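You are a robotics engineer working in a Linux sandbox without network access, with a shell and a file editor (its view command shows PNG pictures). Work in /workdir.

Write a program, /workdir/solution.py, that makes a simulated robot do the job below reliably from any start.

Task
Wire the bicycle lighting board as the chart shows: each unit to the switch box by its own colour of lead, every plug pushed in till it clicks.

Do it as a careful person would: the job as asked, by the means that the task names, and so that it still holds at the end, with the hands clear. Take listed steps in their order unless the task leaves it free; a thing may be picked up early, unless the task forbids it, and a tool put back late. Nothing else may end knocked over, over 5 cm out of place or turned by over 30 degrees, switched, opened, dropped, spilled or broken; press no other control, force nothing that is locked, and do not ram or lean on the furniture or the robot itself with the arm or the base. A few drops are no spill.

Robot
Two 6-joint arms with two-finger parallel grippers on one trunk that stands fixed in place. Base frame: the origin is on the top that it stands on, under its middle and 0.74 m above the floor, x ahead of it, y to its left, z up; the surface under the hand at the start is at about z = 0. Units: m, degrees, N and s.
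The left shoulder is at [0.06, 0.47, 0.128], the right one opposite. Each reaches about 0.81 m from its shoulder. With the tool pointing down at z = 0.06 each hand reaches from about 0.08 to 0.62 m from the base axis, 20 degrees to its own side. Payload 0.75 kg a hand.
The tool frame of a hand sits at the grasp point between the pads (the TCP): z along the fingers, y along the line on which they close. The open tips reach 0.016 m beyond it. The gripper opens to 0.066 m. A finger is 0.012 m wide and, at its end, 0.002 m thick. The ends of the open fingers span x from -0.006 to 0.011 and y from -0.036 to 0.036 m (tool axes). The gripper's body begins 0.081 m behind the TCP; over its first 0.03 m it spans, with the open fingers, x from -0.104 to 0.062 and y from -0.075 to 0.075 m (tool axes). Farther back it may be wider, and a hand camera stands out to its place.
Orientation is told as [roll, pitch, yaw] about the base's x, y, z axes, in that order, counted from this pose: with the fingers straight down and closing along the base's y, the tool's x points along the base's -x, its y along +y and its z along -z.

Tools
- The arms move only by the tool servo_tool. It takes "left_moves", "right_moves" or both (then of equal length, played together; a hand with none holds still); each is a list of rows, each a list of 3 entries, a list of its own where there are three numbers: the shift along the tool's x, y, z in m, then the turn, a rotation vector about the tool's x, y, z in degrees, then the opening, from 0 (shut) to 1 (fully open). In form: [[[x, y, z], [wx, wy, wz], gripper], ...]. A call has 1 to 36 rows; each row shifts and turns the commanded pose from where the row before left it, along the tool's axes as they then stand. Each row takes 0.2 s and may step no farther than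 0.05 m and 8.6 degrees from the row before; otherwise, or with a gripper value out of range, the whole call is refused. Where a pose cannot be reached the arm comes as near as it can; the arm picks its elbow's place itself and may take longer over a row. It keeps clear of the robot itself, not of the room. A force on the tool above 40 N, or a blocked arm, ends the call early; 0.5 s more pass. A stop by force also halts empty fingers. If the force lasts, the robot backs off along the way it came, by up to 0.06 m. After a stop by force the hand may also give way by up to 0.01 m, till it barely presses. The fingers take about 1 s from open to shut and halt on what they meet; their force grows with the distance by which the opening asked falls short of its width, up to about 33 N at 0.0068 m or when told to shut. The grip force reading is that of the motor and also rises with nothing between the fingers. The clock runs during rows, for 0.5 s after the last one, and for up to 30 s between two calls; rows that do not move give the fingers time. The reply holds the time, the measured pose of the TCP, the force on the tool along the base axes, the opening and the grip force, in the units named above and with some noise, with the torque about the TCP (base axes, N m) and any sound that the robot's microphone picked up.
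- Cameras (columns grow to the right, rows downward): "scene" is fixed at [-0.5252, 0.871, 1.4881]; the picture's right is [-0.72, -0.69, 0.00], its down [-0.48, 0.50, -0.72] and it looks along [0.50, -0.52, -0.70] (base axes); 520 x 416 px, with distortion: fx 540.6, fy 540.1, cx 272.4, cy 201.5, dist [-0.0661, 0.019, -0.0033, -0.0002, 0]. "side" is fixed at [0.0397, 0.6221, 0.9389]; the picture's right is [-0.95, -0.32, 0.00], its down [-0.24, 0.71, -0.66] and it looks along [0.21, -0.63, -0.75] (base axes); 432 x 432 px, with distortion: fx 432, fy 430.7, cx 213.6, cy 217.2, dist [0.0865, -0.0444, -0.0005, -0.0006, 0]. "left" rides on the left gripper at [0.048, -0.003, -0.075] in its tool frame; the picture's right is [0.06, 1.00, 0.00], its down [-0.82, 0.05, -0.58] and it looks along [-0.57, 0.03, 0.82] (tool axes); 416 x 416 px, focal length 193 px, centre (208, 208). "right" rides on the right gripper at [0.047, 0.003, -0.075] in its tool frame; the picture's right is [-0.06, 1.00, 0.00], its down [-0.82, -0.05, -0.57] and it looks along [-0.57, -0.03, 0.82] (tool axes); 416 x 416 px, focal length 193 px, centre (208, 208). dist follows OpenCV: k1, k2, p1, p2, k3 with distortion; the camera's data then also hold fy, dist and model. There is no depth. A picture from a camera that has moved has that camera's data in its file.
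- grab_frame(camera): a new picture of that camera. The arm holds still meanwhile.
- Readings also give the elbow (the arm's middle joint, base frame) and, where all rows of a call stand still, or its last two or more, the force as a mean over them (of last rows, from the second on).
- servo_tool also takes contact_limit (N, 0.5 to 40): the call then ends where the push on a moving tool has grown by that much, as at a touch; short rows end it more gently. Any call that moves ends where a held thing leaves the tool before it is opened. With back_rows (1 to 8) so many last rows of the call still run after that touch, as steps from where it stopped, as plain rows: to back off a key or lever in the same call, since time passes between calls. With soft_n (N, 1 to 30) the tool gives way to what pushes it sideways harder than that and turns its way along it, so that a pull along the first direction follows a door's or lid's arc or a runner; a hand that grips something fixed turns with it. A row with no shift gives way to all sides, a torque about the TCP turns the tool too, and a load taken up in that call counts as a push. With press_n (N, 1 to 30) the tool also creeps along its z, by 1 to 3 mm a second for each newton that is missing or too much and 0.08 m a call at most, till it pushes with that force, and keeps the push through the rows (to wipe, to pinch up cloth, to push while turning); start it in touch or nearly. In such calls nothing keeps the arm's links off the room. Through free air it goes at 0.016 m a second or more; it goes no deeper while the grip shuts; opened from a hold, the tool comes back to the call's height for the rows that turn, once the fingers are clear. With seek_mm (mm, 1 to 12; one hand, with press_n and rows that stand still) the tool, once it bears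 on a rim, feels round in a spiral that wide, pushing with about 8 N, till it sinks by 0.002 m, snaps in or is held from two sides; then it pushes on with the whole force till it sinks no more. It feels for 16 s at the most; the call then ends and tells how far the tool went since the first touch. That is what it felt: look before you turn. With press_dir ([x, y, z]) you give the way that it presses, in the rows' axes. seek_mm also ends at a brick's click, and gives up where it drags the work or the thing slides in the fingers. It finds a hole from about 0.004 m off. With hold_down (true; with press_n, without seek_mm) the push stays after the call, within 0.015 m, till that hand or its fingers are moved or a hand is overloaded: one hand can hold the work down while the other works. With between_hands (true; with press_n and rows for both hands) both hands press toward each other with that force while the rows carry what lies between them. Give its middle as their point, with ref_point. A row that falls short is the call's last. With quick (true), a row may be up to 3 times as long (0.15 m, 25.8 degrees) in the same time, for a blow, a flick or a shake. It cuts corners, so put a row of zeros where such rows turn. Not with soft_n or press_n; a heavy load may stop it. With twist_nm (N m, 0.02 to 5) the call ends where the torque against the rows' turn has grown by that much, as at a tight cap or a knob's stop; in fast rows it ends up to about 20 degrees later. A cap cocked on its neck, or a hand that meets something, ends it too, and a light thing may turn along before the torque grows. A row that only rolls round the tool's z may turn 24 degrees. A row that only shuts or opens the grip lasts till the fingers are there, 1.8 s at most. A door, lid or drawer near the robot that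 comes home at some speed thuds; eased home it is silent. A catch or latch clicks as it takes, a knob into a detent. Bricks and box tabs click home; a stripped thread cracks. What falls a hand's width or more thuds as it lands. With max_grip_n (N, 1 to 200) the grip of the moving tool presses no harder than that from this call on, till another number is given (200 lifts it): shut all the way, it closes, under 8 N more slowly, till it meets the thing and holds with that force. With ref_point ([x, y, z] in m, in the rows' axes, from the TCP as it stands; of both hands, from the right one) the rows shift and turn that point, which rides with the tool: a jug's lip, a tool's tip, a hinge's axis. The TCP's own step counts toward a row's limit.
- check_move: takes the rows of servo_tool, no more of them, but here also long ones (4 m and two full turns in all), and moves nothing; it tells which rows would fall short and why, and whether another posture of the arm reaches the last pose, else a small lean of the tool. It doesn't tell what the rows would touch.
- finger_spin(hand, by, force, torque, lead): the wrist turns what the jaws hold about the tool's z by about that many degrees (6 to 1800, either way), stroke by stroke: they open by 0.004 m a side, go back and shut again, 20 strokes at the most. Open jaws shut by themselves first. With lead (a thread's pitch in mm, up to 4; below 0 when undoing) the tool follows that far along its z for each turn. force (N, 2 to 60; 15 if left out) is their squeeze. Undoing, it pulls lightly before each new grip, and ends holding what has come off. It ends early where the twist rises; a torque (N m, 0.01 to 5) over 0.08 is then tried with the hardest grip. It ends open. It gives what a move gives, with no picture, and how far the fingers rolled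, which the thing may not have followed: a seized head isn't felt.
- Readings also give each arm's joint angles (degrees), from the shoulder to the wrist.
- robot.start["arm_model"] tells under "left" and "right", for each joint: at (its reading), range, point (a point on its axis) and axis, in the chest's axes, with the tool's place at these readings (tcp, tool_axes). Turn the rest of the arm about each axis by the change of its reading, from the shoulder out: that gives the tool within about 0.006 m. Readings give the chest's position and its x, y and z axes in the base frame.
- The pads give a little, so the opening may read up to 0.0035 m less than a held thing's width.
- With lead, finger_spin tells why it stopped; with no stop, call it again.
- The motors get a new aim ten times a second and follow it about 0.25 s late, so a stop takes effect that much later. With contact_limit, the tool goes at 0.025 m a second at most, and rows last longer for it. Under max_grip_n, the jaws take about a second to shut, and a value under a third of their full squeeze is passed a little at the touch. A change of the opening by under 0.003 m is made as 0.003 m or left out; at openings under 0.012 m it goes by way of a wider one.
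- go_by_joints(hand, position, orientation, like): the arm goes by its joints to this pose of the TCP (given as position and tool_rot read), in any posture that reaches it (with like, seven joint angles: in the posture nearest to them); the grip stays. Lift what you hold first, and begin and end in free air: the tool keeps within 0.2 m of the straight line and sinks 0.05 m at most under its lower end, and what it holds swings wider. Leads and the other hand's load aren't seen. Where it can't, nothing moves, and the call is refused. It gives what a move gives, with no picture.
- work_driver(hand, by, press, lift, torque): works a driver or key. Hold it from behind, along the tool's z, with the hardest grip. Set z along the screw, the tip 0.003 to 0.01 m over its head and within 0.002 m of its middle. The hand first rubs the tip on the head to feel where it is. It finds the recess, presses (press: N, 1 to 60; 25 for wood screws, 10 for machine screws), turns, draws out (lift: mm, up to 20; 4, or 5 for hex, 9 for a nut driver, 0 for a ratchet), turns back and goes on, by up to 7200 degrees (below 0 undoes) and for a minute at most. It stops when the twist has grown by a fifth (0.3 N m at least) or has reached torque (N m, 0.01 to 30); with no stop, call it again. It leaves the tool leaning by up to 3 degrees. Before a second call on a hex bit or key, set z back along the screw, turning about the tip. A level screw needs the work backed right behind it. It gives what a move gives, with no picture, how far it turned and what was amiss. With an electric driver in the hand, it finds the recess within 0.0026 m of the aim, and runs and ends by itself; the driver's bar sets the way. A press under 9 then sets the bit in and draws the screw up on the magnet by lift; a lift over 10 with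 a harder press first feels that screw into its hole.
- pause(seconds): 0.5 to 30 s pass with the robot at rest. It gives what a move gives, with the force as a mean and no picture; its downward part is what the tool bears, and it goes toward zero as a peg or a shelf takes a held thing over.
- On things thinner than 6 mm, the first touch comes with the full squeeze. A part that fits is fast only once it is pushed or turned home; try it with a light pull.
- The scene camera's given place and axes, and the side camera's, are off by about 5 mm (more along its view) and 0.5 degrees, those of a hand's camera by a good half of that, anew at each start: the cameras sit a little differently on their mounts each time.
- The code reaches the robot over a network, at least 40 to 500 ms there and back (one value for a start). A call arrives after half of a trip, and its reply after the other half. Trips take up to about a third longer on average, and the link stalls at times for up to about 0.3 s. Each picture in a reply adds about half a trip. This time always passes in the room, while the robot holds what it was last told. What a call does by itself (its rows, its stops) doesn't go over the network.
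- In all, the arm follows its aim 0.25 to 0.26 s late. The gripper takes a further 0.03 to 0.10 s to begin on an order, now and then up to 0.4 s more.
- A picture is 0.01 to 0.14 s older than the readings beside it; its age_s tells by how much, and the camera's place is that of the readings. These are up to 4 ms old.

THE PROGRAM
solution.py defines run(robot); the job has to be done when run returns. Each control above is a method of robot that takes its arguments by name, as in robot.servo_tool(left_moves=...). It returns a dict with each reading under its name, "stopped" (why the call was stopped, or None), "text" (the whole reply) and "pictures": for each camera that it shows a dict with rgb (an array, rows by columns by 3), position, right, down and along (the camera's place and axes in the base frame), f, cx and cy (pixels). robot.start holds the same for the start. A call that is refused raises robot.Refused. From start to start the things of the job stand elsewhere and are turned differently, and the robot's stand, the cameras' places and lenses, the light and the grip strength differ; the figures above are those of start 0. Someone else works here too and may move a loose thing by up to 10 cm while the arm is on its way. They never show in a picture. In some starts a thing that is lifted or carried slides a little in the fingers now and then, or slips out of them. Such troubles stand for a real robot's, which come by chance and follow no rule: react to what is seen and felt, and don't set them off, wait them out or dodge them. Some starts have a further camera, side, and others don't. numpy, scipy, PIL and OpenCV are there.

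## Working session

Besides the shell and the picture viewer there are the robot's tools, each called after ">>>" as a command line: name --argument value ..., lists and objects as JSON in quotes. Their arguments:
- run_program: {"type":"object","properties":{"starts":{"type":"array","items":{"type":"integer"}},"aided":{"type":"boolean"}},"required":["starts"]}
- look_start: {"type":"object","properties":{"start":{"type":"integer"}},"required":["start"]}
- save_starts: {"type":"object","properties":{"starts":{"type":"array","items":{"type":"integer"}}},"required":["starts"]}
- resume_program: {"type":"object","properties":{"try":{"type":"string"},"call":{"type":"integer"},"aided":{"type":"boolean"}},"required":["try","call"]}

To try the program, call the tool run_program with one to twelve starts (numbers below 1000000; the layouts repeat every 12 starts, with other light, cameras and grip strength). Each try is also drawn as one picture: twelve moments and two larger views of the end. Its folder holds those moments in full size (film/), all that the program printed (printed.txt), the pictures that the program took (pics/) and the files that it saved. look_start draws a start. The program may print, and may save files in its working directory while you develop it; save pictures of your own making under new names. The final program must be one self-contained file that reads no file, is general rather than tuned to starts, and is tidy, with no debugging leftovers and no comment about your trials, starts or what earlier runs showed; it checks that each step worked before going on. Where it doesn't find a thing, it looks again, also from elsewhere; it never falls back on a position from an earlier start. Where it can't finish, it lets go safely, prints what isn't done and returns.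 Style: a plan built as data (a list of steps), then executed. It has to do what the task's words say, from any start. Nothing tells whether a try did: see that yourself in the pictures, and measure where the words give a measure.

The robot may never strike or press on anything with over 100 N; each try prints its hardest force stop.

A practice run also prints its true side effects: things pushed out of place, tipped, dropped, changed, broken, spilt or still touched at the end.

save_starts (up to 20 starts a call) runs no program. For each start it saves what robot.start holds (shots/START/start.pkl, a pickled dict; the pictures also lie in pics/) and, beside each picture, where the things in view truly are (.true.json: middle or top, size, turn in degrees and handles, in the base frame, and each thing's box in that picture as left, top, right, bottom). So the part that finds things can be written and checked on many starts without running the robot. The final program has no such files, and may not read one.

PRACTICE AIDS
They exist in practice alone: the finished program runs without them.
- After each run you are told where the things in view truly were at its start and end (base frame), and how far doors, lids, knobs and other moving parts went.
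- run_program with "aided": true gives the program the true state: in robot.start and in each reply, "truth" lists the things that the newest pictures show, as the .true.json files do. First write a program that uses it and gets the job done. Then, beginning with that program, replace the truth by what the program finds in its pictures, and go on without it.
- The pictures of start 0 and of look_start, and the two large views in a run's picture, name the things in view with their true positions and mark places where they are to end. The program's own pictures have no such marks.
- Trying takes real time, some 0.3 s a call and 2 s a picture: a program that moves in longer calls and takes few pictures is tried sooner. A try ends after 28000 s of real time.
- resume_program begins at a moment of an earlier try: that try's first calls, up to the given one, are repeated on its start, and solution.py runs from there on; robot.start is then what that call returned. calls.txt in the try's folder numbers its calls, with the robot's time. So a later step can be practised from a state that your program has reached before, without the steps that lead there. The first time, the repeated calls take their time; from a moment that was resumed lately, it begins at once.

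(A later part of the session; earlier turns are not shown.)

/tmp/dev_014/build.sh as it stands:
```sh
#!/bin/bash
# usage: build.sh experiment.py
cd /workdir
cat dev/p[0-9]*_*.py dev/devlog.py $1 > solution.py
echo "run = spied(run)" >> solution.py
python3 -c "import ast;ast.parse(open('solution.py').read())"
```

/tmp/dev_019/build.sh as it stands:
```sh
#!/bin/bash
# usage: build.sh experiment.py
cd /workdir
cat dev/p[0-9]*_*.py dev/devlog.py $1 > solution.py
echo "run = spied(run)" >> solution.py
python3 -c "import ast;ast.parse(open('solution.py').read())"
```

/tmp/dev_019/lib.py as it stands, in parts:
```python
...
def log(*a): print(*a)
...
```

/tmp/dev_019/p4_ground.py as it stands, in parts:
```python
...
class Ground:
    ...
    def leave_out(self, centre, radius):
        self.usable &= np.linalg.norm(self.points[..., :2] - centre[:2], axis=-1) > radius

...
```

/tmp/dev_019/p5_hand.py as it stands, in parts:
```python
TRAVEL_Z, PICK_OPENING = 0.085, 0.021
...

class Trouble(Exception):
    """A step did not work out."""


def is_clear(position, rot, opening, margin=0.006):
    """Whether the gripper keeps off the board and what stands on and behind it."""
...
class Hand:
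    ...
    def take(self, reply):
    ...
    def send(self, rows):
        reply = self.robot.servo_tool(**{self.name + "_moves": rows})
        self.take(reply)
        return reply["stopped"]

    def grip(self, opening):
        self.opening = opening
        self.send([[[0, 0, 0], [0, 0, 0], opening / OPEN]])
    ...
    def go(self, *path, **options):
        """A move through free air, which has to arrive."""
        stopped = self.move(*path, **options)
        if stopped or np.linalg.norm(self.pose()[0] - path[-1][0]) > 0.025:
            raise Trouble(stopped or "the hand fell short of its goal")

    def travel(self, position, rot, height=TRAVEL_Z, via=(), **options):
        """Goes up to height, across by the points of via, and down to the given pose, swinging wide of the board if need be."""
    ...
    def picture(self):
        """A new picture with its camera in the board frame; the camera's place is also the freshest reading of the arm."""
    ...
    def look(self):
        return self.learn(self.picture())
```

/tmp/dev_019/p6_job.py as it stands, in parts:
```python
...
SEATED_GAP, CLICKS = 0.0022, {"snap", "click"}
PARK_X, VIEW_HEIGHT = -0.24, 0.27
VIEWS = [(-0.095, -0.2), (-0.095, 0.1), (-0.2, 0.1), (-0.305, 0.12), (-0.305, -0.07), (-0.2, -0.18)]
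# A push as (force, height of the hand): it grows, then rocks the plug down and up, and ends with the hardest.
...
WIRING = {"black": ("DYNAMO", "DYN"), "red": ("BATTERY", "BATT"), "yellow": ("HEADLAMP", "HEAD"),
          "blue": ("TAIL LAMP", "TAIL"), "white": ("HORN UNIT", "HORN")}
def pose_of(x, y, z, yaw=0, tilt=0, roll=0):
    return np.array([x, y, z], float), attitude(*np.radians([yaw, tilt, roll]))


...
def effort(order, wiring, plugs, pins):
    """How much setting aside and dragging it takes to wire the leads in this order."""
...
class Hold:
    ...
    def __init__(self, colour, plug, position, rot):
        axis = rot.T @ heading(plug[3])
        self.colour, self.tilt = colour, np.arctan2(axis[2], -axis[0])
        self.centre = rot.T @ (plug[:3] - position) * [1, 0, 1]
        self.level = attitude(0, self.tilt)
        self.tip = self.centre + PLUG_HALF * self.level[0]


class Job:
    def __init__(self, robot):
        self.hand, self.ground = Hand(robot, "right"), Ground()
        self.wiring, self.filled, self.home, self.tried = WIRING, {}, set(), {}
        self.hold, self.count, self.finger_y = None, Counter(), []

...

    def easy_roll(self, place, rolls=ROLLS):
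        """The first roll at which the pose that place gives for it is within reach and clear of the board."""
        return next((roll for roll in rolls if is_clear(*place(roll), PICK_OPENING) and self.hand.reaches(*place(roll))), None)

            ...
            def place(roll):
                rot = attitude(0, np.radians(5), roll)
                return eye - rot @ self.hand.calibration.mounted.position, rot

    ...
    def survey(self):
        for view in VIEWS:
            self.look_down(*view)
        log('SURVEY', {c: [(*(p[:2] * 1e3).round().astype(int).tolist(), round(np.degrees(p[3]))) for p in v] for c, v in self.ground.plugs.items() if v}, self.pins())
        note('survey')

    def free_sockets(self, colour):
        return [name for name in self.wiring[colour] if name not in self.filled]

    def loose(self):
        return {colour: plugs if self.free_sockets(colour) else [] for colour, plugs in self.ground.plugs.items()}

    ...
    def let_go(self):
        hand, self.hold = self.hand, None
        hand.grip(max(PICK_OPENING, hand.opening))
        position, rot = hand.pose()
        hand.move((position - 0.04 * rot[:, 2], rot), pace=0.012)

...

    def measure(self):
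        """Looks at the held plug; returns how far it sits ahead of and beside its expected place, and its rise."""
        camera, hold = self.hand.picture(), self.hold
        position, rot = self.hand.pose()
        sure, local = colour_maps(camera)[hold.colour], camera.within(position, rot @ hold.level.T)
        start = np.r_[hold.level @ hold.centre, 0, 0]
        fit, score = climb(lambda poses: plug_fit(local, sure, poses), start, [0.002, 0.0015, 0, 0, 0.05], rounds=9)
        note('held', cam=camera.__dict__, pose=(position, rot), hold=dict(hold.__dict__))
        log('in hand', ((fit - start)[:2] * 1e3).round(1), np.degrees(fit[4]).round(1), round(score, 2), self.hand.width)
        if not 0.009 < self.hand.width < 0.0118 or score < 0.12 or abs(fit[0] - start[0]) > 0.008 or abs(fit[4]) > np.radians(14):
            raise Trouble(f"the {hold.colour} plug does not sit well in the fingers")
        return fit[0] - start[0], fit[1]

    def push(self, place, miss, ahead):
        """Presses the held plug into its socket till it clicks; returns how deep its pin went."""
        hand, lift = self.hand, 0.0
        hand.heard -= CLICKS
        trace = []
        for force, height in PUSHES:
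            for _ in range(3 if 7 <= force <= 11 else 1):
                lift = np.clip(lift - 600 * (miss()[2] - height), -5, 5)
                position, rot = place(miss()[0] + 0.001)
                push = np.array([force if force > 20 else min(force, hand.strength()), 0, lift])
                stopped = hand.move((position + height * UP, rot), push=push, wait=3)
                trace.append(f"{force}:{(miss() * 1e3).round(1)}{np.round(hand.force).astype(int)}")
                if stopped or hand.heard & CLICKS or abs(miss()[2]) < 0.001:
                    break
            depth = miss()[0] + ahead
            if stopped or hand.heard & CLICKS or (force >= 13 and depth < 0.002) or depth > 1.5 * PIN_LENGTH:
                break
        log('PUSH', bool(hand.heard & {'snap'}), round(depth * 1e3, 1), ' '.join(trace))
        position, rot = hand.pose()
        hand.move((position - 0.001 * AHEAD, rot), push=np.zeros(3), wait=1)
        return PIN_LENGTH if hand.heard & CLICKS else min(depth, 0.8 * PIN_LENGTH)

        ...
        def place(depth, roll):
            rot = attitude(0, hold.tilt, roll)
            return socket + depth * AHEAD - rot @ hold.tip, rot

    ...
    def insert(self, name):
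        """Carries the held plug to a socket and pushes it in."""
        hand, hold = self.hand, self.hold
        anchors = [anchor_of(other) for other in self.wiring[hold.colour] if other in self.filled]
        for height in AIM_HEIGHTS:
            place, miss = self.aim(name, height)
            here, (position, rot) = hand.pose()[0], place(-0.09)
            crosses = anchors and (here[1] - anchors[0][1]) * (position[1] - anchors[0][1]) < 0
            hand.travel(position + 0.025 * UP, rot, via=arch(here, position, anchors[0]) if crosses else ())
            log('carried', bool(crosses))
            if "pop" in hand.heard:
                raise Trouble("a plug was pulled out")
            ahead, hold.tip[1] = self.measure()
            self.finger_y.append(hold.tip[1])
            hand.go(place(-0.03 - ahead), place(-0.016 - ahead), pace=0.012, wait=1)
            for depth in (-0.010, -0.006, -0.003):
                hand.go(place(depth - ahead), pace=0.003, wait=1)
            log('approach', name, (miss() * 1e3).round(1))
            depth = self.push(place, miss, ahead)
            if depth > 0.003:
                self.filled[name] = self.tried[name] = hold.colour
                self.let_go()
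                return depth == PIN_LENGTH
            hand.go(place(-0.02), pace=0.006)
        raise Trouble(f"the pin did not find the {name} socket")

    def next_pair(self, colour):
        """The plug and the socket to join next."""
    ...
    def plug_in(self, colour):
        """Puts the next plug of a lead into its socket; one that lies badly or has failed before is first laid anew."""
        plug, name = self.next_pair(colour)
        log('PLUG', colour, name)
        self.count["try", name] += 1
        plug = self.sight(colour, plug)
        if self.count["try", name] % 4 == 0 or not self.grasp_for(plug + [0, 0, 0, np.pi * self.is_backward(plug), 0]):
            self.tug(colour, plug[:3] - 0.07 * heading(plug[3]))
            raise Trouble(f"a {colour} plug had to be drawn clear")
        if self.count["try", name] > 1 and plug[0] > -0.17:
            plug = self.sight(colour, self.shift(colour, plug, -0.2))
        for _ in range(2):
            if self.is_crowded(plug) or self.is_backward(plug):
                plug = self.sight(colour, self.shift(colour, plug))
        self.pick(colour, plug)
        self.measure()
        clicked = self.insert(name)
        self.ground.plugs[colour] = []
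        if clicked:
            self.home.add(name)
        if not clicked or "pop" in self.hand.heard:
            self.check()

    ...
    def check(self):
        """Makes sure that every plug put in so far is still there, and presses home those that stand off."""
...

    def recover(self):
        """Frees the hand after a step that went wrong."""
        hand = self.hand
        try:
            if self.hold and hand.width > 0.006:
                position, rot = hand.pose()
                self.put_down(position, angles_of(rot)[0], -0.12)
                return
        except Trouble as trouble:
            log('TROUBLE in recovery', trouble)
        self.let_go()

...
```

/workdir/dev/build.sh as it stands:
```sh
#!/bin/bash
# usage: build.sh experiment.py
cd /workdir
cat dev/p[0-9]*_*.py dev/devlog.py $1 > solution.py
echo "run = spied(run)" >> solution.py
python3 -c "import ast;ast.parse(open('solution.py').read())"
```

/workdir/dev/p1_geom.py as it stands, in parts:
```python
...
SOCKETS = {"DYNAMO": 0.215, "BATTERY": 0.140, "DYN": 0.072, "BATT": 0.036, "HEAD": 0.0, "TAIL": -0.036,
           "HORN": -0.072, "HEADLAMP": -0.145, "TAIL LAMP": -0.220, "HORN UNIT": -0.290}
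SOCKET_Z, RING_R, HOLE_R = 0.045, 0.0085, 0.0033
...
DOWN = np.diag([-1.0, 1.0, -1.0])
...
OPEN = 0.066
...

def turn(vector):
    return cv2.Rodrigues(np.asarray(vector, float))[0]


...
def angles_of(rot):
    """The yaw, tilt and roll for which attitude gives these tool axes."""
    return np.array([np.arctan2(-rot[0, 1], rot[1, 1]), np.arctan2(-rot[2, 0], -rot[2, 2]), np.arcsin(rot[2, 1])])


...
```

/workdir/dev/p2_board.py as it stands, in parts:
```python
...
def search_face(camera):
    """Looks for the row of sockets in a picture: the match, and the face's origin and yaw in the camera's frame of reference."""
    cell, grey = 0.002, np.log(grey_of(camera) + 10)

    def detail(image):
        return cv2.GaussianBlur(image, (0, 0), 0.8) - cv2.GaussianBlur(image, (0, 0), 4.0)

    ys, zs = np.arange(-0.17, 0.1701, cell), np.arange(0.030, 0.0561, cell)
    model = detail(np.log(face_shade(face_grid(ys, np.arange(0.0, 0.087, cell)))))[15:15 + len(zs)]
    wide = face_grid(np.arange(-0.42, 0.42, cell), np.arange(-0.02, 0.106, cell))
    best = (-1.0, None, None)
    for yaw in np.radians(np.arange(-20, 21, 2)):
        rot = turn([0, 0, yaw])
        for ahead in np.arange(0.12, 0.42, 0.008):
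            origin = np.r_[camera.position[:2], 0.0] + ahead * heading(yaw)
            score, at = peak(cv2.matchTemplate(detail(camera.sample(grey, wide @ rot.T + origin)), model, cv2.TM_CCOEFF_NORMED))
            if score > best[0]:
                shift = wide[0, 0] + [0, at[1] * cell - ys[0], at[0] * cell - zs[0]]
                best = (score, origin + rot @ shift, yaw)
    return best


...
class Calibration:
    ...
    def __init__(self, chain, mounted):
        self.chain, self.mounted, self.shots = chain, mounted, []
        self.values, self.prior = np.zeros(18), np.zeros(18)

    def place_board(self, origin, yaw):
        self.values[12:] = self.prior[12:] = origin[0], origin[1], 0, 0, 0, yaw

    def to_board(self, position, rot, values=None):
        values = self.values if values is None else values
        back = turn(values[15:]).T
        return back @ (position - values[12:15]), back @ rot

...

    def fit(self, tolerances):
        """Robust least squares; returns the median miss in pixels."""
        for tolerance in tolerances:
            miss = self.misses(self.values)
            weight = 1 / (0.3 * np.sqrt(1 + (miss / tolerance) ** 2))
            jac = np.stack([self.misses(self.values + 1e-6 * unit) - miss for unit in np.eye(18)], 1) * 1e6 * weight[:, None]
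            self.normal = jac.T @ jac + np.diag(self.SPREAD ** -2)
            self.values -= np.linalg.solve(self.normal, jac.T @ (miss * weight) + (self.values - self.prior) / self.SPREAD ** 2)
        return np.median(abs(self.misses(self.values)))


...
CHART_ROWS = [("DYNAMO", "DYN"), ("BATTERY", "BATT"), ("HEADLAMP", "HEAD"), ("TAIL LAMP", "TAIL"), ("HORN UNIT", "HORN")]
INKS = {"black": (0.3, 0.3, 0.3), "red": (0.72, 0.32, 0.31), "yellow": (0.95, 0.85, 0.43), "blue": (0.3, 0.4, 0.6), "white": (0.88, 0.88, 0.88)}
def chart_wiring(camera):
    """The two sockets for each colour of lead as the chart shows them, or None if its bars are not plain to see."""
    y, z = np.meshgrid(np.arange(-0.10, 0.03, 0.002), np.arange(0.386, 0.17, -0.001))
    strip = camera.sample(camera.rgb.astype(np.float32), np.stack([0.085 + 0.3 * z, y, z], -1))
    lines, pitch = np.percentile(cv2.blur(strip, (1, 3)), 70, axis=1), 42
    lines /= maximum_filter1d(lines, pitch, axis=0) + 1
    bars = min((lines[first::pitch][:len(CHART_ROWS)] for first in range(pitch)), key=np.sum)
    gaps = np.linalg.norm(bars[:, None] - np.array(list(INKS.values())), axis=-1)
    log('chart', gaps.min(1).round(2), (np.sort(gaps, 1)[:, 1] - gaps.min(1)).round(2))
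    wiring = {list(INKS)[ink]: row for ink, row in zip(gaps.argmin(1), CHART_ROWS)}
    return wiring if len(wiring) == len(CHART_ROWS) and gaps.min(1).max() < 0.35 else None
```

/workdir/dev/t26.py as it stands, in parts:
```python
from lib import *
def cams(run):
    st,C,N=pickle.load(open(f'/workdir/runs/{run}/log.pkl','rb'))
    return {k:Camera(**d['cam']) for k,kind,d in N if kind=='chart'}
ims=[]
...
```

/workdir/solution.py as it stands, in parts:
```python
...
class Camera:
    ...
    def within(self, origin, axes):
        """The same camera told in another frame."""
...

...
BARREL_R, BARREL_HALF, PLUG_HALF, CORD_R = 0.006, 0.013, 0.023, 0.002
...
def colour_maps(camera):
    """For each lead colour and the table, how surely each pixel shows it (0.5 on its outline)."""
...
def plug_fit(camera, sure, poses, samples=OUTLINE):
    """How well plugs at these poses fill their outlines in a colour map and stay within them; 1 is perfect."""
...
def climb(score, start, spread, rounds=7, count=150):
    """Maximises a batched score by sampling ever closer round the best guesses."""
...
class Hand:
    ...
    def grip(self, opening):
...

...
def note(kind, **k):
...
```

```bash
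cd /workdir/dev; python3 - <<'E'
import re
s=open('p2_board.py').read()
old=s[s.index("    gaps = np.linalg.norm(bars[:, None]"):]
new='''    gaps = {colour: np.linalg.norm(bars - ink, axis=1) for colour, ink in INKS.items()}
    miss, colours = min((max(gaps[colour][row] for row, colour in enumerate(order)), order) for order in permutations(INKS))
    log('chart', round(miss, 2), colours)
    return dict(zip(colours, CHART_ROWS)) if miss < 0.3 else None
'''
s=s.replace(old,new)
s=s.replace('''    def fit(self, tolerances):''','''    def sockets_seen(self):
        return len({y for _, marks in self.shots for _, y, z in marks[:, :3] if z == SOCKET_Z})

    def fit(self, tolerances):''')
s=s.replace('''        self.chain, self.mounted, self.shots = chain, mounted, []
        self.values, self.prior = np.zeros(18), np.zeros(18)

    def place_board(self, origin, yaw):
        self.values[12:] = self.prior[12:] = origin[0], origin[1], 0, 0, 0, yaw
''','''        self.chain, self.mounted = chain, mounted
        self.begin(np.zeros(3), 0.0)

    def begin(self, origin, yaw):
        """Starts afresh from a guess of the board's place."""
        self.prior = np.r_[np.zeros(12), origin[:2], 0, 0, 0, yaw]
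        self.values, self.shots = self.prior.copy(), []
''')
s=s.replace('''            self.normal = jac.T @ jac + np.diag(self.SPREAD ** -2)
            self.values -= np.linalg.solve(self.normal, jac.T @ (miss * weight) + (self.values - self.prior) / self.SPREAD ** 2)
''','''            slope = jac.T @ (miss * weight) + (self.values - self.prior) / self.SPREAD ** 2
            self.values -= np.linalg.solve(jac.T @ jac + np.diag(self.SPREAD ** -2), slope)
''')
open('p2_board.py','w').write(s)

s=open('p5_hand.py').read()
s=s.replace('''class Trouble(Exception):
    """A step did not work out."""


''','')
s=s.replace('''        reply = self.robot.servo_tool(**{self.name + "_moves": rows})
        self.take(reply)
''','''        try:
            reply = self.robot.servo_tool(**{self.name + "_moves": rows})
        except self.robot.Refused as refusal:
            raise Trouble(f"a move was refused: {refusal}") from refusal
        self.take(reply)
''')
open('p5_hand.py','w').write(s)
s=open('p1_geom.py').read()
s=s.replace('''def turn(vector):''','''class Trouble(Exception):
    """A step did not work out."""


def turn(vector):''',1)
open('p1_geom.py','w').write(s)

s=open('p6_job.py').read()
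s=re.sub(r'WIRING = \{.*?\}\n','',s,flags=re.S)
s=s.replace('''VIEWS = [(-0.095''','''# Poses of the hand as x, y, z, yaw, tilt and roll; the first list is in the base frame.
SEARCH_POSES = [(0.30, -0.18, 0.2, 0, 25), (0.34, -0.14, 0.22, 0, 25), (0.24, -0.1, 0.2, 0, 25), (0.26, -0.3, 0.22, 10, 30)]
BOARD_POSES = [(-0.12, -0.03, 0.13, 0, 25), (-0.12, -0.2, 0.11, 20, 20, 10), (-0.12, -0.06, 0.06, 0, 35),
               (-0.12, 0.09, 0.09, -15, 15, 12), (-0.10, 0.02, 0.06, 20, 15, -10), (-0.07, -0.02, 0.045, 0, 15),
               (-0.11, -0.24, 0.06, -20, 12, -10)]
CHART_POSES = [(-0.10, -0.035, 0.2, 0, 45), (-0.06, -0.02, 0.25, 0, 55), (-0.15, 0.05, 0.22, -8, 50)]
VIEWS = [(-0.095''')
old=s[s.index("        self.wiring, self.filled, self.home, self.tried = WIRING"):s.index("    def easy_roll")]
new='''        self.wiring, self.filled, self.home, self.tried = {}, {}, set(), {}
        self.hold, self.count, self.finger_y = None, Counter(), []

    def find_board(self):
        """Finds the board and calibrates the arm and its camera on it."""
        hand, calibration = self.hand, self.hand.calibration
        for pose in SEARCH_POSES:
            calibration.begin(np.zeros(3), 0.0)
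            hand.go(pose_of(*pose), wait=2)
            calibration.begin(*search_face(hand.picture()))
            hand.look()
            if calibration.sockets_seen() < 3:
                continue
            for view in BOARD_POSES:
                hand.go(pose_of(*view), wait=2)
                hand.look()
            log('face', calibration.prior[12:], calibration.sockets_seen(), calibration.fit([0.5]))
            if calibration.sockets_seen() >= len(SOCKETS) - 2 and calibration.fit([0.5]) < 0.4:
                for foot, radius in ((hand.chain.points[0], 0.125), (np.zeros(3), 0.055)):
                    self.ground.leave_out(calibration.to_board(foot, DOWN)[0], radius)
                return
        raise Trouble("the board was not found")

    def read_chart(self):
        for pose in CHART_POSES:
            self.hand.travel(*pose_of(*pose))
            self.wiring = chart_wiring(self.hand.picture())
            if self.wiring:
                return
        raise Trouble("the chart could not be read")

'''
s=s.replace(old,new)
old=s[s.index("    def recover(self):"):]
new='''    def free_hand(self):
        """Lays down whatever a step that went wrong has left in the fingers, and opens them."""
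        hand = self.hand
        if self.hold and hand.width > 0.006:
            position, rot = hand.pose()
            attempt([(self.put_down, position, angles_of(rot)[0], -0.12)])
        if self.hold or hand.opening < PICK_OPENING:
            self.let_go()

    def take_stock(self):
        """Finds out how things stand on the board and on the table."""
        if "pop" in self.hand.heard:
            self.check()
        self.survey()

    def park(self):
        self.hand.travel(*pose_of(-0.15, -0.2, 0.3), opening=OPEN)

    def plan(self):
        """The steps that are left, the leads in the order that disturbs the others least."""
        plugs, pins = self.loose(), self.pins()
        begun = [colour for colour in self.wiring if len(self.free_sockets(colour)) == 1]
        others = [colour for colour in self.wiring if len(self.free_sockets(colour)) == 2]
        order = min((begun + list(rest) for rest in permutations(others)), key=lambda order: effort(order, self.wiring, plugs, pins))
        log('ORDER', order)
        steps = []
        for colour in order:
            steps += [(self.clear_way, colour)] + [(self.plug_in, colour)] * len(self.free_sockets(colour))
            steps += [(self.survey,)] if colour != order[-1] else []
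        return steps + [(self.check,)]


def attempt(steps):
    """Carries out a list of steps, each an action with its arguments; returns the trouble that ended it, if any."""
    try:
        for action, *arguments in steps:
            action(*arguments)
    except Trouble as trouble:
        log('TROUBLE', trouble)
        return trouble
    return None


def run(robot):
    job = Job(robot)
    trouble = attempt([(job.find_board,), (job.read_chart,)])
    if not trouble:
        for _ in range(ROUNDS):
            trouble = attempt([(job.free_hand,), (job.take_stock,)]) or attempt(job.plan())
            if not trouble:
                break
        attempt([(job.free_hand,), (job.park,)])
    left = [name for name in SOCKETS if name not in job.home]
    if left:
        print(f"Not done: no plug is home in {', '.join(left)} ({trouble or 'it would not click'}).")
'''
s=s.replace(old,new)
s=s.replace("PARK_X, VIEW_HEIGHT = -0.24, 0.27","PARK_X, VIEW_HEIGHT, ROUNDS = -0.24, 0.27, 30")
open('p6_job.py','w').write(s)
s=open('p2_board.py').read()
s=s.replace('''"""Looks for the row of sockets in a picture: the match, and the face's origin and yaw in the camera's frame of reference."""''','''"""The origin and yaw of the board's face at which its row of sockets fits a picture best."""''')
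s=s.replace('''                best = (score, origin + rot @ shift, yaw)
    return best
''','''                best = (score, origin + rot @ shift, yaw)
    return best[1:]
''')
open('p2_board.py','w').write(s)
E
python3 t26.py | grep ^chart | cut -c1-60 | sort | uniq -c | tail -4
```

```text
      1 chart 0.17 ('black', 'red', 'yellow', 'blue', 'white')
      2 chart 0.18 ('black', 'red', 'yellow', 'blue', 'white')
      3 chart 0.2 ('black', 'red', 'yellow', 'blue', 'white')
      1 chart 0.22 ('black', 'red', 'yellow', 'blue', 'white')
```

```bash
cd /workdir/dev; python3 - <<'E'
s=open('p2_board.py').read()
old=s[s.index("    gaps = {colour: np.linalg.norm(bars - ink"):]
new='''    gaps = {order: np.linalg.norm(bars - [INKS[colour] for colour in order], axis=1) for order in permutations(INKS)}
    colours = min(gaps, key=lambda order: gaps[order].sum())
    log('chart', gaps[colours].round(2), colours)
    return dict(zip(colours, CHART_ROWS)) if gaps[colours].max() < 0.38 else None
'''
s=s.replace(old,new)
open('p2_board.py','w').write(s)
s=open('p6_job.py').read()
old=s[s.index("    def measure(self):"):s.index("    def push(self")]
new='''    def measure(self):
        """Looks at the held plug, notes how far it sits ahead of and beside its expected place, and checks the grip."""
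        camera, hold = self.hand.picture(), self.hold
        position, rot = self.hand.pose()
        sure, local = colour_maps(camera)[hold.colour], camera.within(position, rot @ hold.level.T)
        start = np.r_[hold.level @ hold.centre, 0, 0]
        fit, score = climb(lambda poses: plug_fit(local, sure, poses), start, [0.002, 0.0015, 0, 0, 0.05], rounds=9)
        note('held', cam=camera.__dict__, pose=(position, rot), hold=dict(hold.__dict__))
        log('in hand', ((fit - start)[:2] * 1e3).round(1), np.degrees(fit[4]).round(1), round(score, 2), self.hand.width)
        if score > 0.17:
            hold.ahead, hold.rise = fit[0] - start[0], fit[4]
            self.finger_y.append(fit[1])
        if not 0.009 < self.hand.width < 0.0118 or abs(hold.ahead) > 0.008 or abs(hold.rise) > np.radians(14):
            raise Trouble(f"the {hold.colour} plug does not sit well in the fingers")
        hold.tip[1] = np.median(self.finger_y)

'''
s=s.replace(old,new)
s=s.replace('''        self.tip = self.centre + PLUG_HALF * self.level[0]
''','''        self.tip = self.centre + PLUG_HALF * self.level[0]
        self.ahead = self.rise = np.inf
''')
s=s.replace('''            ahead, hold.tip[1] = self.measure()
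            self.finger_y.append(hold.tip[1])
            hand.go(place(-0.03 - ahead), place(-0.016 - ahead), pace=0.012, wait=1)
            for depth in (-0.010, -0.006, -0.003):
                hand.go(place(depth - ahead), pace=0.003, wait=1)
''','''            self.measure()
            hand.go(place(-0.03 - hold.ahead), place(-0.016 - hold.ahead), pace=0.012, wait=1)
            for depth in (-0.010, -0.006, -0.003):
                hand.go(place(depth - hold.ahead), pace=0.003, wait=1)
''').replace("depth = self.push(place, miss, ahead)","depth = self.push(place, miss, hold.ahead)")
s=s.replace('''        plug, name = self.next_pair(colour)
        log(''','''        if not self.free_sockets(colour):
            return
        plug, name = self.next_pair(colour)
        log(''')
open('p6_job.py','w').write(s)
E
cat > final.sh <<'E'
#!/bin/bash
# builds the final solution.py without the logging lines
cd /workdir
cat dev/p[0-9]*_*.py | grep -vE "^\s*(log|note)\(|^\s*trace( =|\.append)" > solution.py
python3 -c "import ast;ast.parse(open('solution.py').read())"
E
chmod +x final.sh; python3 t26.py | grep -c None; ./final.sh; wc -l ../solution.py; grep -n "log\b\|note\b\|trace" ../solution.py
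```

```text
0
1273 ../solution.py
182:    cell, grey = 0.002, np.log(grey_of(camera) + 10)
188:    model = detail(np.log(face_shade(face_grid(ys, np.arange(0.0, 0.087, cell)))))[15:15 + len(zs)]
351:    values, basis = np.log(rgb[pixels[:, 1], pixels[:, 0]] + 1), terms(*pixels.T)
```

>>> run_program --starts '[102,107,110]'

```text
start 102: the program ran to its end; ended at 1151 s after 727 calls; force stops 0; side effects: none; picture: runs/021_start102/film.png
truly, at the start (base frame, m): blue lead middle [0.215, 0.1, 0.003]; blue plug middle [0.319, 0.092, 0.006], turned 68.0 degrees; blue plug middle [0.295, 0.033, 0.006], turned 68.0 degrees; black lead middle [0.217, -0.078, 0.003]; black plug middle [0.315, -0.043, 0.006], turned 92.0 degrees; black plug middle [0.317, -0.107, 0.006], turned 92.0 degrees; white lead middle [0.234, -0.181, 0.003]; white plug middle [0.335, -0.155, 0.006], turned 86.0 degrees; white plug middle [0.331, -0.219, 0.006], turned 86.0 degrees; yellow lead middle [0.213, -0.263, 0.003]; yellow plug middle [0.317, -0.263, 0.006], turned 72.0 degrees; yellow plug middle [0.297, -0.324, 0.006], turned 72.0 degrees; red lead middle [0.275, -0.423, 0.003]; red plug middle [0.375, -0.394, 0.006], turned 88.0 degrees; red plug middle [0.373, -0.458, 0.006], turned 88.0 degrees; bell leaflet middle [0.572, 0.37, 0.133], turned -90.0 degrees
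truly, at the end (base frame, m): blue lead middle [0.324, -0.296, 0.022]; blue plug middle [0.4, -0.375, 0.045], turned 90.0 degrees; blue plug middle [0.4, -0.191, 0.045], turned 91.0 degrees; black lead middle [0.31, -0.002, 0.026]; black plug middle [0.399, 0.06, 0.046], turned 90.0 degrees; black plug middle [0.399, -0.083, 0.046], turned 88.0 degrees; white lead middle [0.33, -0.344, 0.022]; white plug middle [0.399, -0.445, 0.044], turned 90.0 degrees; white plug middle [0.399, -0.227, 0.045], turned 91.0 degrees; yellow lead middle [0.309, -0.225, 0.022]; yellow plug middle [0.4, -0.155, 0.045], turned 90.0 degrees; yellow plug middle [0.4, -0.3, 0.045], turned 91.0 degrees; red lead middle [0.322, -0.06, 0.024]; red plug middle [0.4, -0.119, 0.045], turned 91.0 degrees; red plug middle [0.4, -0.015, 0.045], turned 91.0 degrees; bell leaflet middle [0.572, 0.37, 0.133], turned -90.0 degrees

start 107: the program ran to its end; ended at 866 s after 598 calls; force stops 0; side effects: none; picture: runs/021_start107/film.png
truly, at the start (base frame, m): blue lead middle [0.215, 0.018, 0.003]; blue plug middle [0.293, 0.087, 0.006], turned 114.0 degrees; blue plug middle [0.319, 0.028, 0.006], turned 114.0 degrees; black lead middle [0.244, -0.106, 0.003]; black plug middle [0.332, -0.049, 0.006], turned 105.0 degrees; black plug middle [0.348, -0.111, 0.006], turned 105.0 degrees; white lead middle [0.192, -0.183, 0.003]; white plug middle [0.293, -0.158, 0.006], turned 88.0 degrees; white plug middle [0.289, -0.222, 0.006], turned 86.0 degrees; yellow lead middle [0.273, -0.315, 0.003]; yellow plug middle [0.373, -0.284, 0.006], turned 89.0 degrees; yellow plug middle [0.372, -0.348, 0.006], turned 89.0 degrees; red lead middle [0.258, -0.468, 0.003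]; red plug middle [0.351, -0.421, 0.006], turned 98.0 degrees; red plug middle [0.36, -0.485, 0.006], turned 98.0 degrees; thumb lever middle [0.246, 0.386, 0.056], turned to -0.0 degrees (shut 0.0, open 24.0)
truly, at the end (base frame, m): blue lead middle [0.324, -0.295, 0.023]; blue plug middle [0.399, -0.375, 0.045], turned 89.0 degrees; blue plug middle [0.4, -0.191, 0.045], turned 91.0 degrees; black lead middle [0.31, -0.005, 0.026]; black plug middle [0.4, 0.06, 0.046], turned 90.0 degrees; black plug middle [0.4, -0.083, 0.045], turned 90.0 degrees; white lead middle [0.331, -0.341, 0.024]; white plug middle [0.4, -0.445, 0.045], turned 89.0 degrees; white plug middle [0.4, -0.227, 0.045], turned 91.0 degrees; yellow lead middle [0.31, -0.226, 0.023]; yellow plug middle [0.4, -0.155, 0.045], turned 91.0 degrees; yellow plug middle [0.4, -0.3, 0.045], turned 91.0 degrees; red lead middle [0.322, -0.059, 0.024]; red plug middle [0.4, -0.119, 0.045], turned 90.0 degrees; red plug middle [0.399, -0.015, 0.044], turned 91.0 degrees; thumb lever middle [0.246, 0.386, 0.056], turned to -0.0 degrees (shut 0.0, open 24.0)
truly, parts that move: thumb lever turns from 0 (shut) to 24 (open) degrees: -0 at the start, -0 to -0 on the way, -0 at the end

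start 110: the program ran to its end; ended at 1009 s after 670 calls; force stops 1, the hardest at 40 N; side effects: none; picture: runs/021_start110/film.png
truly, at the start (base frame, m): blue lead middle [0.218, 0.015, 0.003]; blue plug middle [0.311, 0.061, 0.006], turned 98.0 degrees; blue plug middle [0.32, -0.002, 0.006], turned 98.0 degrees; black lead middle [0.195, -0.099, 0.003]; black plug middle [0.287, -0.048, 0.006], turned 101.0 degrees; black plug middle [0.299, -0.111, 0.006], turned 101.0 degrees; white lead middle [0.237, -0.214, 0.003]; white plug middle [0.332, -0.17, 0.006], turned 97.0 degrees; white plug middle [0.34, -0.233, 0.006], turned 97.0 degrees; yellow lead middle [0.179, -0.318, 0.003]; yellow plug middle [0.265, -0.259, 0.006], turned 107.0 degrees; yellow plug middle [0.284, -0.321, 0.006], turned 106.0 degrees; red lead middle [0.257, -0.331, 0.004]; red plug middle [0.35, -0.283, 0.006], turned 100.0 degrees; red plug middle [0.361, -0.347, 0.006], turned 100.0 degrees; bell leaflet middle [0.572, 0.37, 0.133], turned -90.0 degrees
truly, at the end (base frame, m): blue lead middle [0.328, -0.298, 0.027]; blue plug middle [0.4, -0.375, 0.046], turned 91.0 degrees; blue plug middle [0.4, -0.191, 0.045], turned 90.0 degrees; black lead middle [0.308, -0.01, 0.023]; black plug middle [0.4, 0.06, 0.045], turned 91.0 degrees; black plug middle [0.4, -0.083, 0.045], turned 90.0 degrees; white lead middle [0.321, -0.336, 0.022]; white plug middle [0.399, -0.227, 0.045], turned 91.0 degrees; white plug middle [0.4, -0.445, 0.044], turned 90.0 degrees; yellow lead middle [0.312, -0.232, 0.023]; yellow plug middle [0.4, -0.155, 0.045], turned 91.0 degrees; yellow plug middle [0.4, -0.3, 0.045], turned 90.0 degrees; red lead middle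 [0.322, -0.053, 0.025]; red plug middle [0.4, -0.119, 0.045], turned 90.0 degrees; red plug middle [0.399, -0.015, 0.044], turned 90.0 degrees; bell leaflet middle [0.572, 0.37, 0.133], turned -90.0 degrees
```

```bash
cd /workdir/dev; cp ../solution.py /tmp/final_021.py; bash build.sh dev/e0.py
```

```text
(no output)
```

>>> run_program --starts '[102,110,103,105,108,109]' --aided true

```text
start 102: the program ran to its end; ended at 1044 s after 658 calls; force stops 0; side effects: none; picture: runs/022_start102/film.png
truly, at the start (base frame, m): blue lead middle [0.215, 0.1, 0.003]; blue plug middle [0.319, 0.092, 0.006], turned 68.0 degrees; blue plug middle [0.295, 0.033, 0.006], turned 68.0 degrees; black lead middle [0.217, -0.078, 0.003]; black plug middle [0.315, -0.043, 0.006], turned 92.0 degrees; black plug middle [0.317, -0.107, 0.006], turned 92.0 degrees; white lead middle [0.234, -0.181, 0.003]; white plug middle [0.335, -0.155, 0.006], turned 86.0 degrees; white plug middle [0.331, -0.219, 0.006], turned 86.0 degrees; yellow lead middle [0.213, -0.263, 0.003]; yellow plug middle [0.317, -0.263, 0.006], turned 72.0 degrees; yellow plug middle [0.297, -0.324, 0.006], turned 72.0 degrees; red lead middle [0.275, -0.423, 0.003]; red plug middle [0.375, -0.394, 0.006], turned 88.0 degrees; red plug middle [0.373, -0.458, 0.006], turned 88.0 degrees; bell leaflet middle [0.572, 0.37, 0.133], turned -90.0 degrees
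truly, at the end (base frame, m): blue lead middle [0.325, -0.299, 0.023]; blue plug middle [0.4, -0.375, 0.045], turned 90.0 degrees; blue plug middle [0.399, -0.191, 0.045], turned 91.0 degrees; black lead middle [0.31, -0.002, 0.025]; black plug middle [0.4, 0.06, 0.046], turned 91.0 degrees; black plug middle [0.4, -0.083, 0.045], turned 91.0 degrees; white lead middle [0.328, -0.341, 0.022]; white plug middle [0.399, -0.445, 0.044], turned 90.0 degrees; white plug middle [0.399, -0.227, 0.044], turned 90.0 degrees; yellow lead middle [0.309, -0.225, 0.021]; yellow plug middle [0.4, -0.155, 0.045], turned 90.0 degrees; yellow plug middle [0.399, -0.3, 0.044], turned 91.0 degrees; red lead middle [0.322, -0.06, 0.022]; red plug middle [0.399, -0.119, 0.044], turned 90.0 degrees; red plug middle [0.4, -0.015, 0.045], turned 92.0 degrees; bell leaflet middle [0.572, 0.37, 0.133], turned -90.0 degrees

start 110: the program ran to its end; ended at 845 s after 566 calls; force stops 0; side effects: none; picture: runs/022_start110/film.png
truly, at the start (base frame, m): blue lead middle [0.218, 0.015, 0.003]; blue plug middle [0.311, 0.061, 0.006], turned 98.0 degrees; blue plug middle [0.32, -0.002, 0.006], turned 98.0 degrees; black lead middle [0.195, -0.099, 0.003]; black plug middle [0.287, -0.048, 0.006], turned 101.0 degrees; black plug middle [0.299, -0.111, 0.006], turned 101.0 degrees; white lead middle [0.237, -0.214, 0.003]; white plug middle [0.332, -0.17, 0.006], turned 97.0 degrees; white plug middle [0.34, -0.233, 0.006], turned 97.0 degrees; yellow lead middle [0.179, -0.318, 0.003]; yellow plug middle [0.265, -0.259, 0.006], turned 107.0 degrees; yellow plug middle [0.284, -0.321, 0.006], turned 106.0 degrees; red lead middle [0.257, -0.331, 0.004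]; red plug middle [0.35, -0.283, 0.006], turned 100.0 degrees; red plug middle [0.361, -0.347, 0.006], turned 100.0 degrees; bell leaflet middle [0.572, 0.37, 0.133], turned -90.0 degrees
truly, at the end (base frame, m): blue lead middle [0.326, -0.298, 0.025]; blue plug middle [0.4, -0.375, 0.046], turned 90.0 degrees; blue plug middle [0.4, -0.191, 0.045], turned 90.0 degrees; black lead middle [0.308, -0.009, 0.024]; black plug middle [0.4, 0.06, 0.045], turned 90.0 degrees; black plug middle [0.4, -0.083, 0.045], turned 90.0 degrees; white lead middle [0.326, -0.329, 0.022]; white plug middle [0.4, -0.227, 0.045], turned 90.0 degrees; white plug middle [0.399, -0.445, 0.045], turned 90.0 degrees; yellow lead middle [0.357, -0.237, 0.067]; yellow plug middle [0.399, -0.3, 0.045], turned -92.0 degrees; yellow plug middle [0.4, -0.155, 0.045], turned 90.0 degrees; red lead middle [0.32, -0.059, 0.028]; red plug middle [0.4, -0.119, 0.045], turned 90.0 degrees; red plug middle [0.4, -0.015, 0.045], turned 91.0 degrees; bell leaflet middle [0.572, 0.37, 0.133], turned -90.0 degrees

start 103: the program ran to its end; ended at 988 s after 612 calls; force stops 0; side effects: none; picture: runs/022_start103/film.png
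truly, at the start (base frame, m): blue lead middle [0.282, 0.092, 0.003]; blue plug middle [0.384, 0.07, 0.006], turned 60.0 degrees; blue plug middle [0.352, 0.015, 0.006], turned 60.0 degrees; black lead middle [0.241, -0.037, 0.003]; black plug middle [0.342, -0.064, 0.006], turned 57.0 degrees; black plug middle [0.307, -0.118, 0.006], turned 57.0 degrees; white lead middle [0.325, -0.191, 0.003]; white plug middle [0.424, -0.158, 0.006], turned 90.0 degrees; white plug middle [0.424, -0.222, 0.006], turned 90.0 degrees; yellow lead middle [0.215, -0.181, 0.003]; yellow plug middle [0.318, -0.193, 0.006], turned 65.0 degrees; yellow plug middle [0.291, -0.251, 0.006], turned 65.0 degrees; red lead middle [0.278, -0.404, 0.003]; red plug middle [0.383, -0.404, 0.006], turned 72.0 degrees; red plug middle [0.363, -0.465, 0.006], turned 72.0 degrees; thumb lever middle [0.296, 0.386, 0.056], turned to -0.0 degrees (shut 0.0, open 24.0)
truly, at the end (base frame, m): blue lead middle [0.375, -0.295, 0.025]; blue plug middle [0.45, -0.375, 0.045], turned 90.0 degrees; blue plug middle [0.45, -0.191, 0.045], turned 90.0 degrees; black lead middle [0.358, -0.009, 0.023]; black plug middle [0.45, 0.06, 0.045], turned 90.0 degrees; black plug middle [0.45, -0.083, 0.044], turned 90.0 degrees; white lead middle [0.393, -0.339, 0.028]; white plug middle [0.449, -0.445, 0.046], turned 91.0 degrees; white plug middle [0.45, -0.227, 0.044], turned 90.0 degrees; yellow lead middle [0.358, -0.228, 0.021]; yellow plug middle [0.45, -0.155, 0.045], turned 91.0 degrees; yellow plug middle [0.449, -0.3, 0.044], turned 91.0 degrees; red lead middle [0.371, -0.056, 0.026]; red plug middle [0.45, -0.119, 0.045], turned 90.0 degrees; red plug middle [0.45, -0.015, 0.044], turned 91.0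 degrees; thumb lever middle [0.296, 0.386, 0.056], turned to -0.0 degrees (shut 0.0, open 24.0)
truly, parts that move: thumb lever turns from 0 (shut) to 24 (open) degrees: -0 at the start, -0 to -0 on the way, -0 at the end

start 105: the program ran to its end; ended at 992 s after 564 calls; force stops 1, the hardest at 40 N; side effects: none; picture: runs/022_start105/film.png
truly, at the start (base frame, m): blue lead middle [0.32, 0.067, 0.003]; blue plug middle [0.42, 0.095, 0.006], turned 88.0 degrees; blue plug middle [0.417, 0.031, 0.006], turned 88.0 degrees; black lead middle [0.268, -0.031, 0.003]; black plug middle [0.37, -0.051, 0.006], turned 61.0 degrees; black plug middle [0.339, -0.107, 0.006], turned 61.0 degrees; white lead middle [0.309, -0.17, 0.004]; white plug middle [0.409, -0.139, 0.006], turned 85.0 degrees; white plug middle [0.403, -0.203, 0.006], turned 85.0 degrees; yellow lead middle [0.25, -0.262, 0.004]; yellow plug middle [0.331, -0.195, 0.006], turned 114.0 degrees; yellow plug middle [0.353, -0.255, 0.006], turned 108.0 degrees; red lead middle [0.3, -0.323, 0.003]; red plug middle [0.404, -0.323, 0.006], turned 72.0 degrees; red plug middle [0.385, -0.384, 0.006], turned 72.0 degrees; thumb lever middle [0.296, 0.386, 0.056], turned to -0.0 degrees (shut 0.0, open 24.0)
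truly, at the end (base frame, m): blue lead middle [0.371, -0.291, 0.025]; blue plug middle [0.45, -0.375, 0.045], turned 90.0 degrees; blue plug middle [0.45, -0.191, 0.045], turned 89.0 degrees; black lead middle [0.359, -0.004, 0.025]; black plug middle [0.45, 0.06, 0.045], turned 90.0 degrees; black plug middle [0.45, -0.083, 0.045], turned 90.0 degrees; white lead middle [0.385, -0.335, 0.025]; white plug middle [0.45, -0.445, 0.045], turned 90.0 degrees; white plug middle [0.449, -0.227, 0.045], turned 91.0 degrees; yellow lead middle [0.365, -0.247, 0.022]; yellow plug middle [0.45, -0.155, 0.045], turned 90.0 degrees; yellow plug middle [0.449, -0.3, 0.044], turned 89.0 degrees; red lead middle [0.369, -0.067, 0.024]; red plug middle [0.449, -0.119, 0.044], turned 88.0 degrees; red plug middle [0.45, -0.015, 0.046], turned 91.0 degrees; thumb lever middle [0.296, 0.386, 0.056], turned to -0.0 degrees (shut 0.0, open 24.0)
truly, parts that move: thumb lever turns from 0 (shut) to 24 (open) degrees: -0 at the start, -0 to -0 on the way, -0 at the end

start 108: the program ran to its end; ended at 969 s after 613 calls; force stops 0; side effects: none; picture: runs/022_start108/film.png
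truly, at the start (base frame, m): blue lead middle [0.184, 0.035, 0.004]; blue plug middle [0.279, 0.079, 0.006], turned 98.0 degrees; blue plug middle [0.286, 0.015, 0.006], turned 98.0 degrees; black lead middle [0.263, 0.034, 0.003]; black plug middle [0.367, 0.021, 0.006], turned 65.0 degrees; black plug middle [0.34, -0.037, 0.006], turned 65.0 degrees; white lead middle [0.237, -0.114, 0.003]; white plug middle [0.338, -0.141, 0.006], turned 57.0 degrees; white plug middle [0.303, -0.195, 0.006], turned 57.0 degrees; yellow lead middle [0.202, -0.274, 0.003]; yellow plug middle [0.305, -0.255, 0.006], turned 83.0 degrees; yellow plug middle [0.297, -0.318, 0.006], turned 83.0 degrees; red lead middle [0.26, -0.453, 0.003]; red plug middle [0.359, -0.419, 0.006], turned 91.0 degrees; red plug middle [0.36, -0.483, 0.006], turned 91.0 degrees; thumb lever middle [0.246, 0.386, 0.056], turned to -0.0 degrees (shut 0.0, open 24.0)
truly, at the end (base frame, m): blue lead middle [0.33, -0.302, 0.023]; blue plug middle [0.4, -0.375, 0.045], turned 90.0 degrees; blue plug middle [0.4, -0.191, 0.045], turned 91.0 degrees; black lead middle [0.309, -0.01, 0.021]; black plug middle [0.4, 0.059, 0.045], turned 92.0 degrees; black plug middle [0.4, -0.083, 0.045], turned 90.0 degrees; white lead middle [0.335, -0.344, 0.023]; white plug middle [0.399, -0.445, 0.045], turned 90.0 degrees; white plug middle [0.399, -0.227, 0.045], turned 90.0 degrees; yellow lead middle [0.309, -0.225, 0.022]; yellow plug middle [0.4, -0.155, 0.045], turned 90.0 degrees; yellow plug middle [0.399, -0.3, 0.045], turned 90.0 degrees; red lead middle [0.322, -0.054, 0.026]; red plug middle [0.4, -0.119, 0.045], turned 90.0 degrees; red plug middle [0.4, -0.015, 0.046], turned 90.0 degrees; thumb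 lever middle [0.246, 0.386, 0.056], turned to -0.0 degrees (shut 0.0, open 24.0)
truly, parts that move: thumb lever turns from 0 (shut) to 24 (open) degrees: -0 at the start, -0 to -0 on the way, -0 at the end

start 109: the program ran to its end; ended at 811 s after 559 calls; force stops 0; side effects: none; picture: runs/022_start109/film.png
truly, at the start (base frame, m): blue lead middle [0.189, -0.001, 0.003]; blue plug middle [0.282, 0.046, 0.006], turned 99.0 degrees; blue plug middle [0.291, -0.017, 0.006], turned 99.0 degrees; black lead middle [0.186, -0.101, 0.003]; black plug middle [0.282, -0.061, 0.006], turned 99.0 degrees; black plug middle [0.287, -0.124, 0.006], turned 94.0 degrees; white lead middle [0.18, -0.195, 0.003]; white plug middle [0.273, -0.164, 0.006], turned 90.0 degrees; white plug middle [0.286, -0.226, 0.006], turned 87.0 degrees; yellow lead middle [0.233, -0.316, 0.003]; yellow plug middle [0.322, -0.261, 0.006], turned 104.0 degrees; yellow plug middle [0.337, -0.323, 0.006], turned 104.0 degrees; red lead middle [0.271, -0.404, 0.003]; red plug middle [0.374, -0.386, 0.006], turned 82.0 degrees; red plug middle [0.365, -0.449, 0.006], turned 82.0 degrees; bell leaflet middle [0.572, 0.37, 0.133], turned -90.0 degrees
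truly, at the end (base frame, m): blue lead middle [0.331, -0.299, 0.023]; blue plug middle [0.398, -0.375, 0.045], turned 90.0 degrees; blue plug middle [0.4, -0.191, 0.046], turned 91.0 degrees; black lead middle [0.308, -0.011, 0.024]; black plug middle [0.399, 0.06, 0.046], turned 91.0 degrees; black plug middle [0.4, -0.083, 0.045], turned 90.0 degrees; white lead middle [0.33, -0.341, 0.026]; white plug middle [0.399, -0.445, 0.046], turned 90.0 degrees; white plug middle [0.4, -0.227, 0.046], turned 91.0 degrees; yellow lead middle [0.309, -0.224, 0.023]; yellow plug middle [0.4, -0.155, 0.045], turned 90.0 degrees; yellow plug middle [0.4, -0.3, 0.045], turned 91.0 degrees; red lead middle [0.32, -0.057, 0.027]; red plug middle [0.4, -0.119, 0.045], turned 90.0 degrees; red plug middle [0.4, -0.015, 0.045], turned 90.0 degrees; bell leaflet middle [0.572, 0.37, 0.133], turned -90.0 degrees
```

```bash
cd /workdir/dev; python3 summ.py '022_*'; grep -h '\] face\|\] chart' ../runs/022_*/log.txt | cut -c1-100
```

```text
022_start102 yereblublawh snaps 10 17 17 19/13 19 19 19 22/29 19 15 15 | hand max x 3.1 rise 4.7 min score 0.21
     504 heard: snap | stopped in row 3 (right hand): the arm was blocked; the commanded pose 
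022_start103 blarewhyeblu snaps 10 15 17 17 15 17 15 17 15 17 17 | hand max x 1.7 rise 5.4 min score 0.19
022_start105 rewhyeblubla snaps 10 17 19 13 13 15 15 13 13 19/21 17 | hand max x 2.3 rise 6.1 min score 0.16
     118 stopped in row 1 (right hand): the force on the tool passed its limit at 40 N (the re
022_start108 blareyebluwh snaps 10 15 17 17 17 15 15 19 17 13 19 | hand max x 2.0 rise 5.0 min score 0.22
022_start109 blareyebluwh snaps 10 19/15 17 19/15 17 17 15 19 17 19 17 | hand max x 2.0 rise 6.3 min score 0.22
022_start110 blarewhyeblu snaps 10 19/13 15 19 19 17 15 17 17 17 17 | hand max x 4.9 rise 6.4 min score 0.27
[17] face [ 0.428 -0.17   0.     0.     0.    -0.035] 10 0.05114962295132841
[19] chart [0.08 0.06 0.04 0.15 0.12] ('black', 'red', 'yellow', 'blue', 'white')
[17] face [ 0.463 -0.148  0.     0.     0.     0.   ] 10 0.04740959107044773
[19] chart [0.1  0.09 0.05 0.22 0.07] ('black', 'red', 'yellow', 'blue', 'white')
[17] face [ 0.467 -0.154  0.     0.     0.    -0.035] 10 0.04545340622868821
[19] chart [0.05 0.06 0.04 0.16 0.05] ('black', 'red', 'yellow', 'blue', 'white')
[17] face [ 0.417 -0.15   0.     0.     0.     0.   ] 10 0.05421222659339264
[19] chart [0.05 0.1  0.07 0.19 0.06] ('black', 'red', 'yellow', 'blue', 'white')
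[17] face [ 0.408 -0.171  0.     0.     0.     0.   ] 10 0.057875726036002106
[19] chart [0.17 0.15 0.06 0.24 0.19] ('black', 'red', 'yellow', 'blue', 'white')
[17] face [ 0.397 -0.151  0.     0.     0.    -0.07 ] 10 0.05167995752299248
[19] chart [0.07 0.07 0.06 0.18 0.18] ('black', 'red', 'yellow', 'blue', 'white')
```

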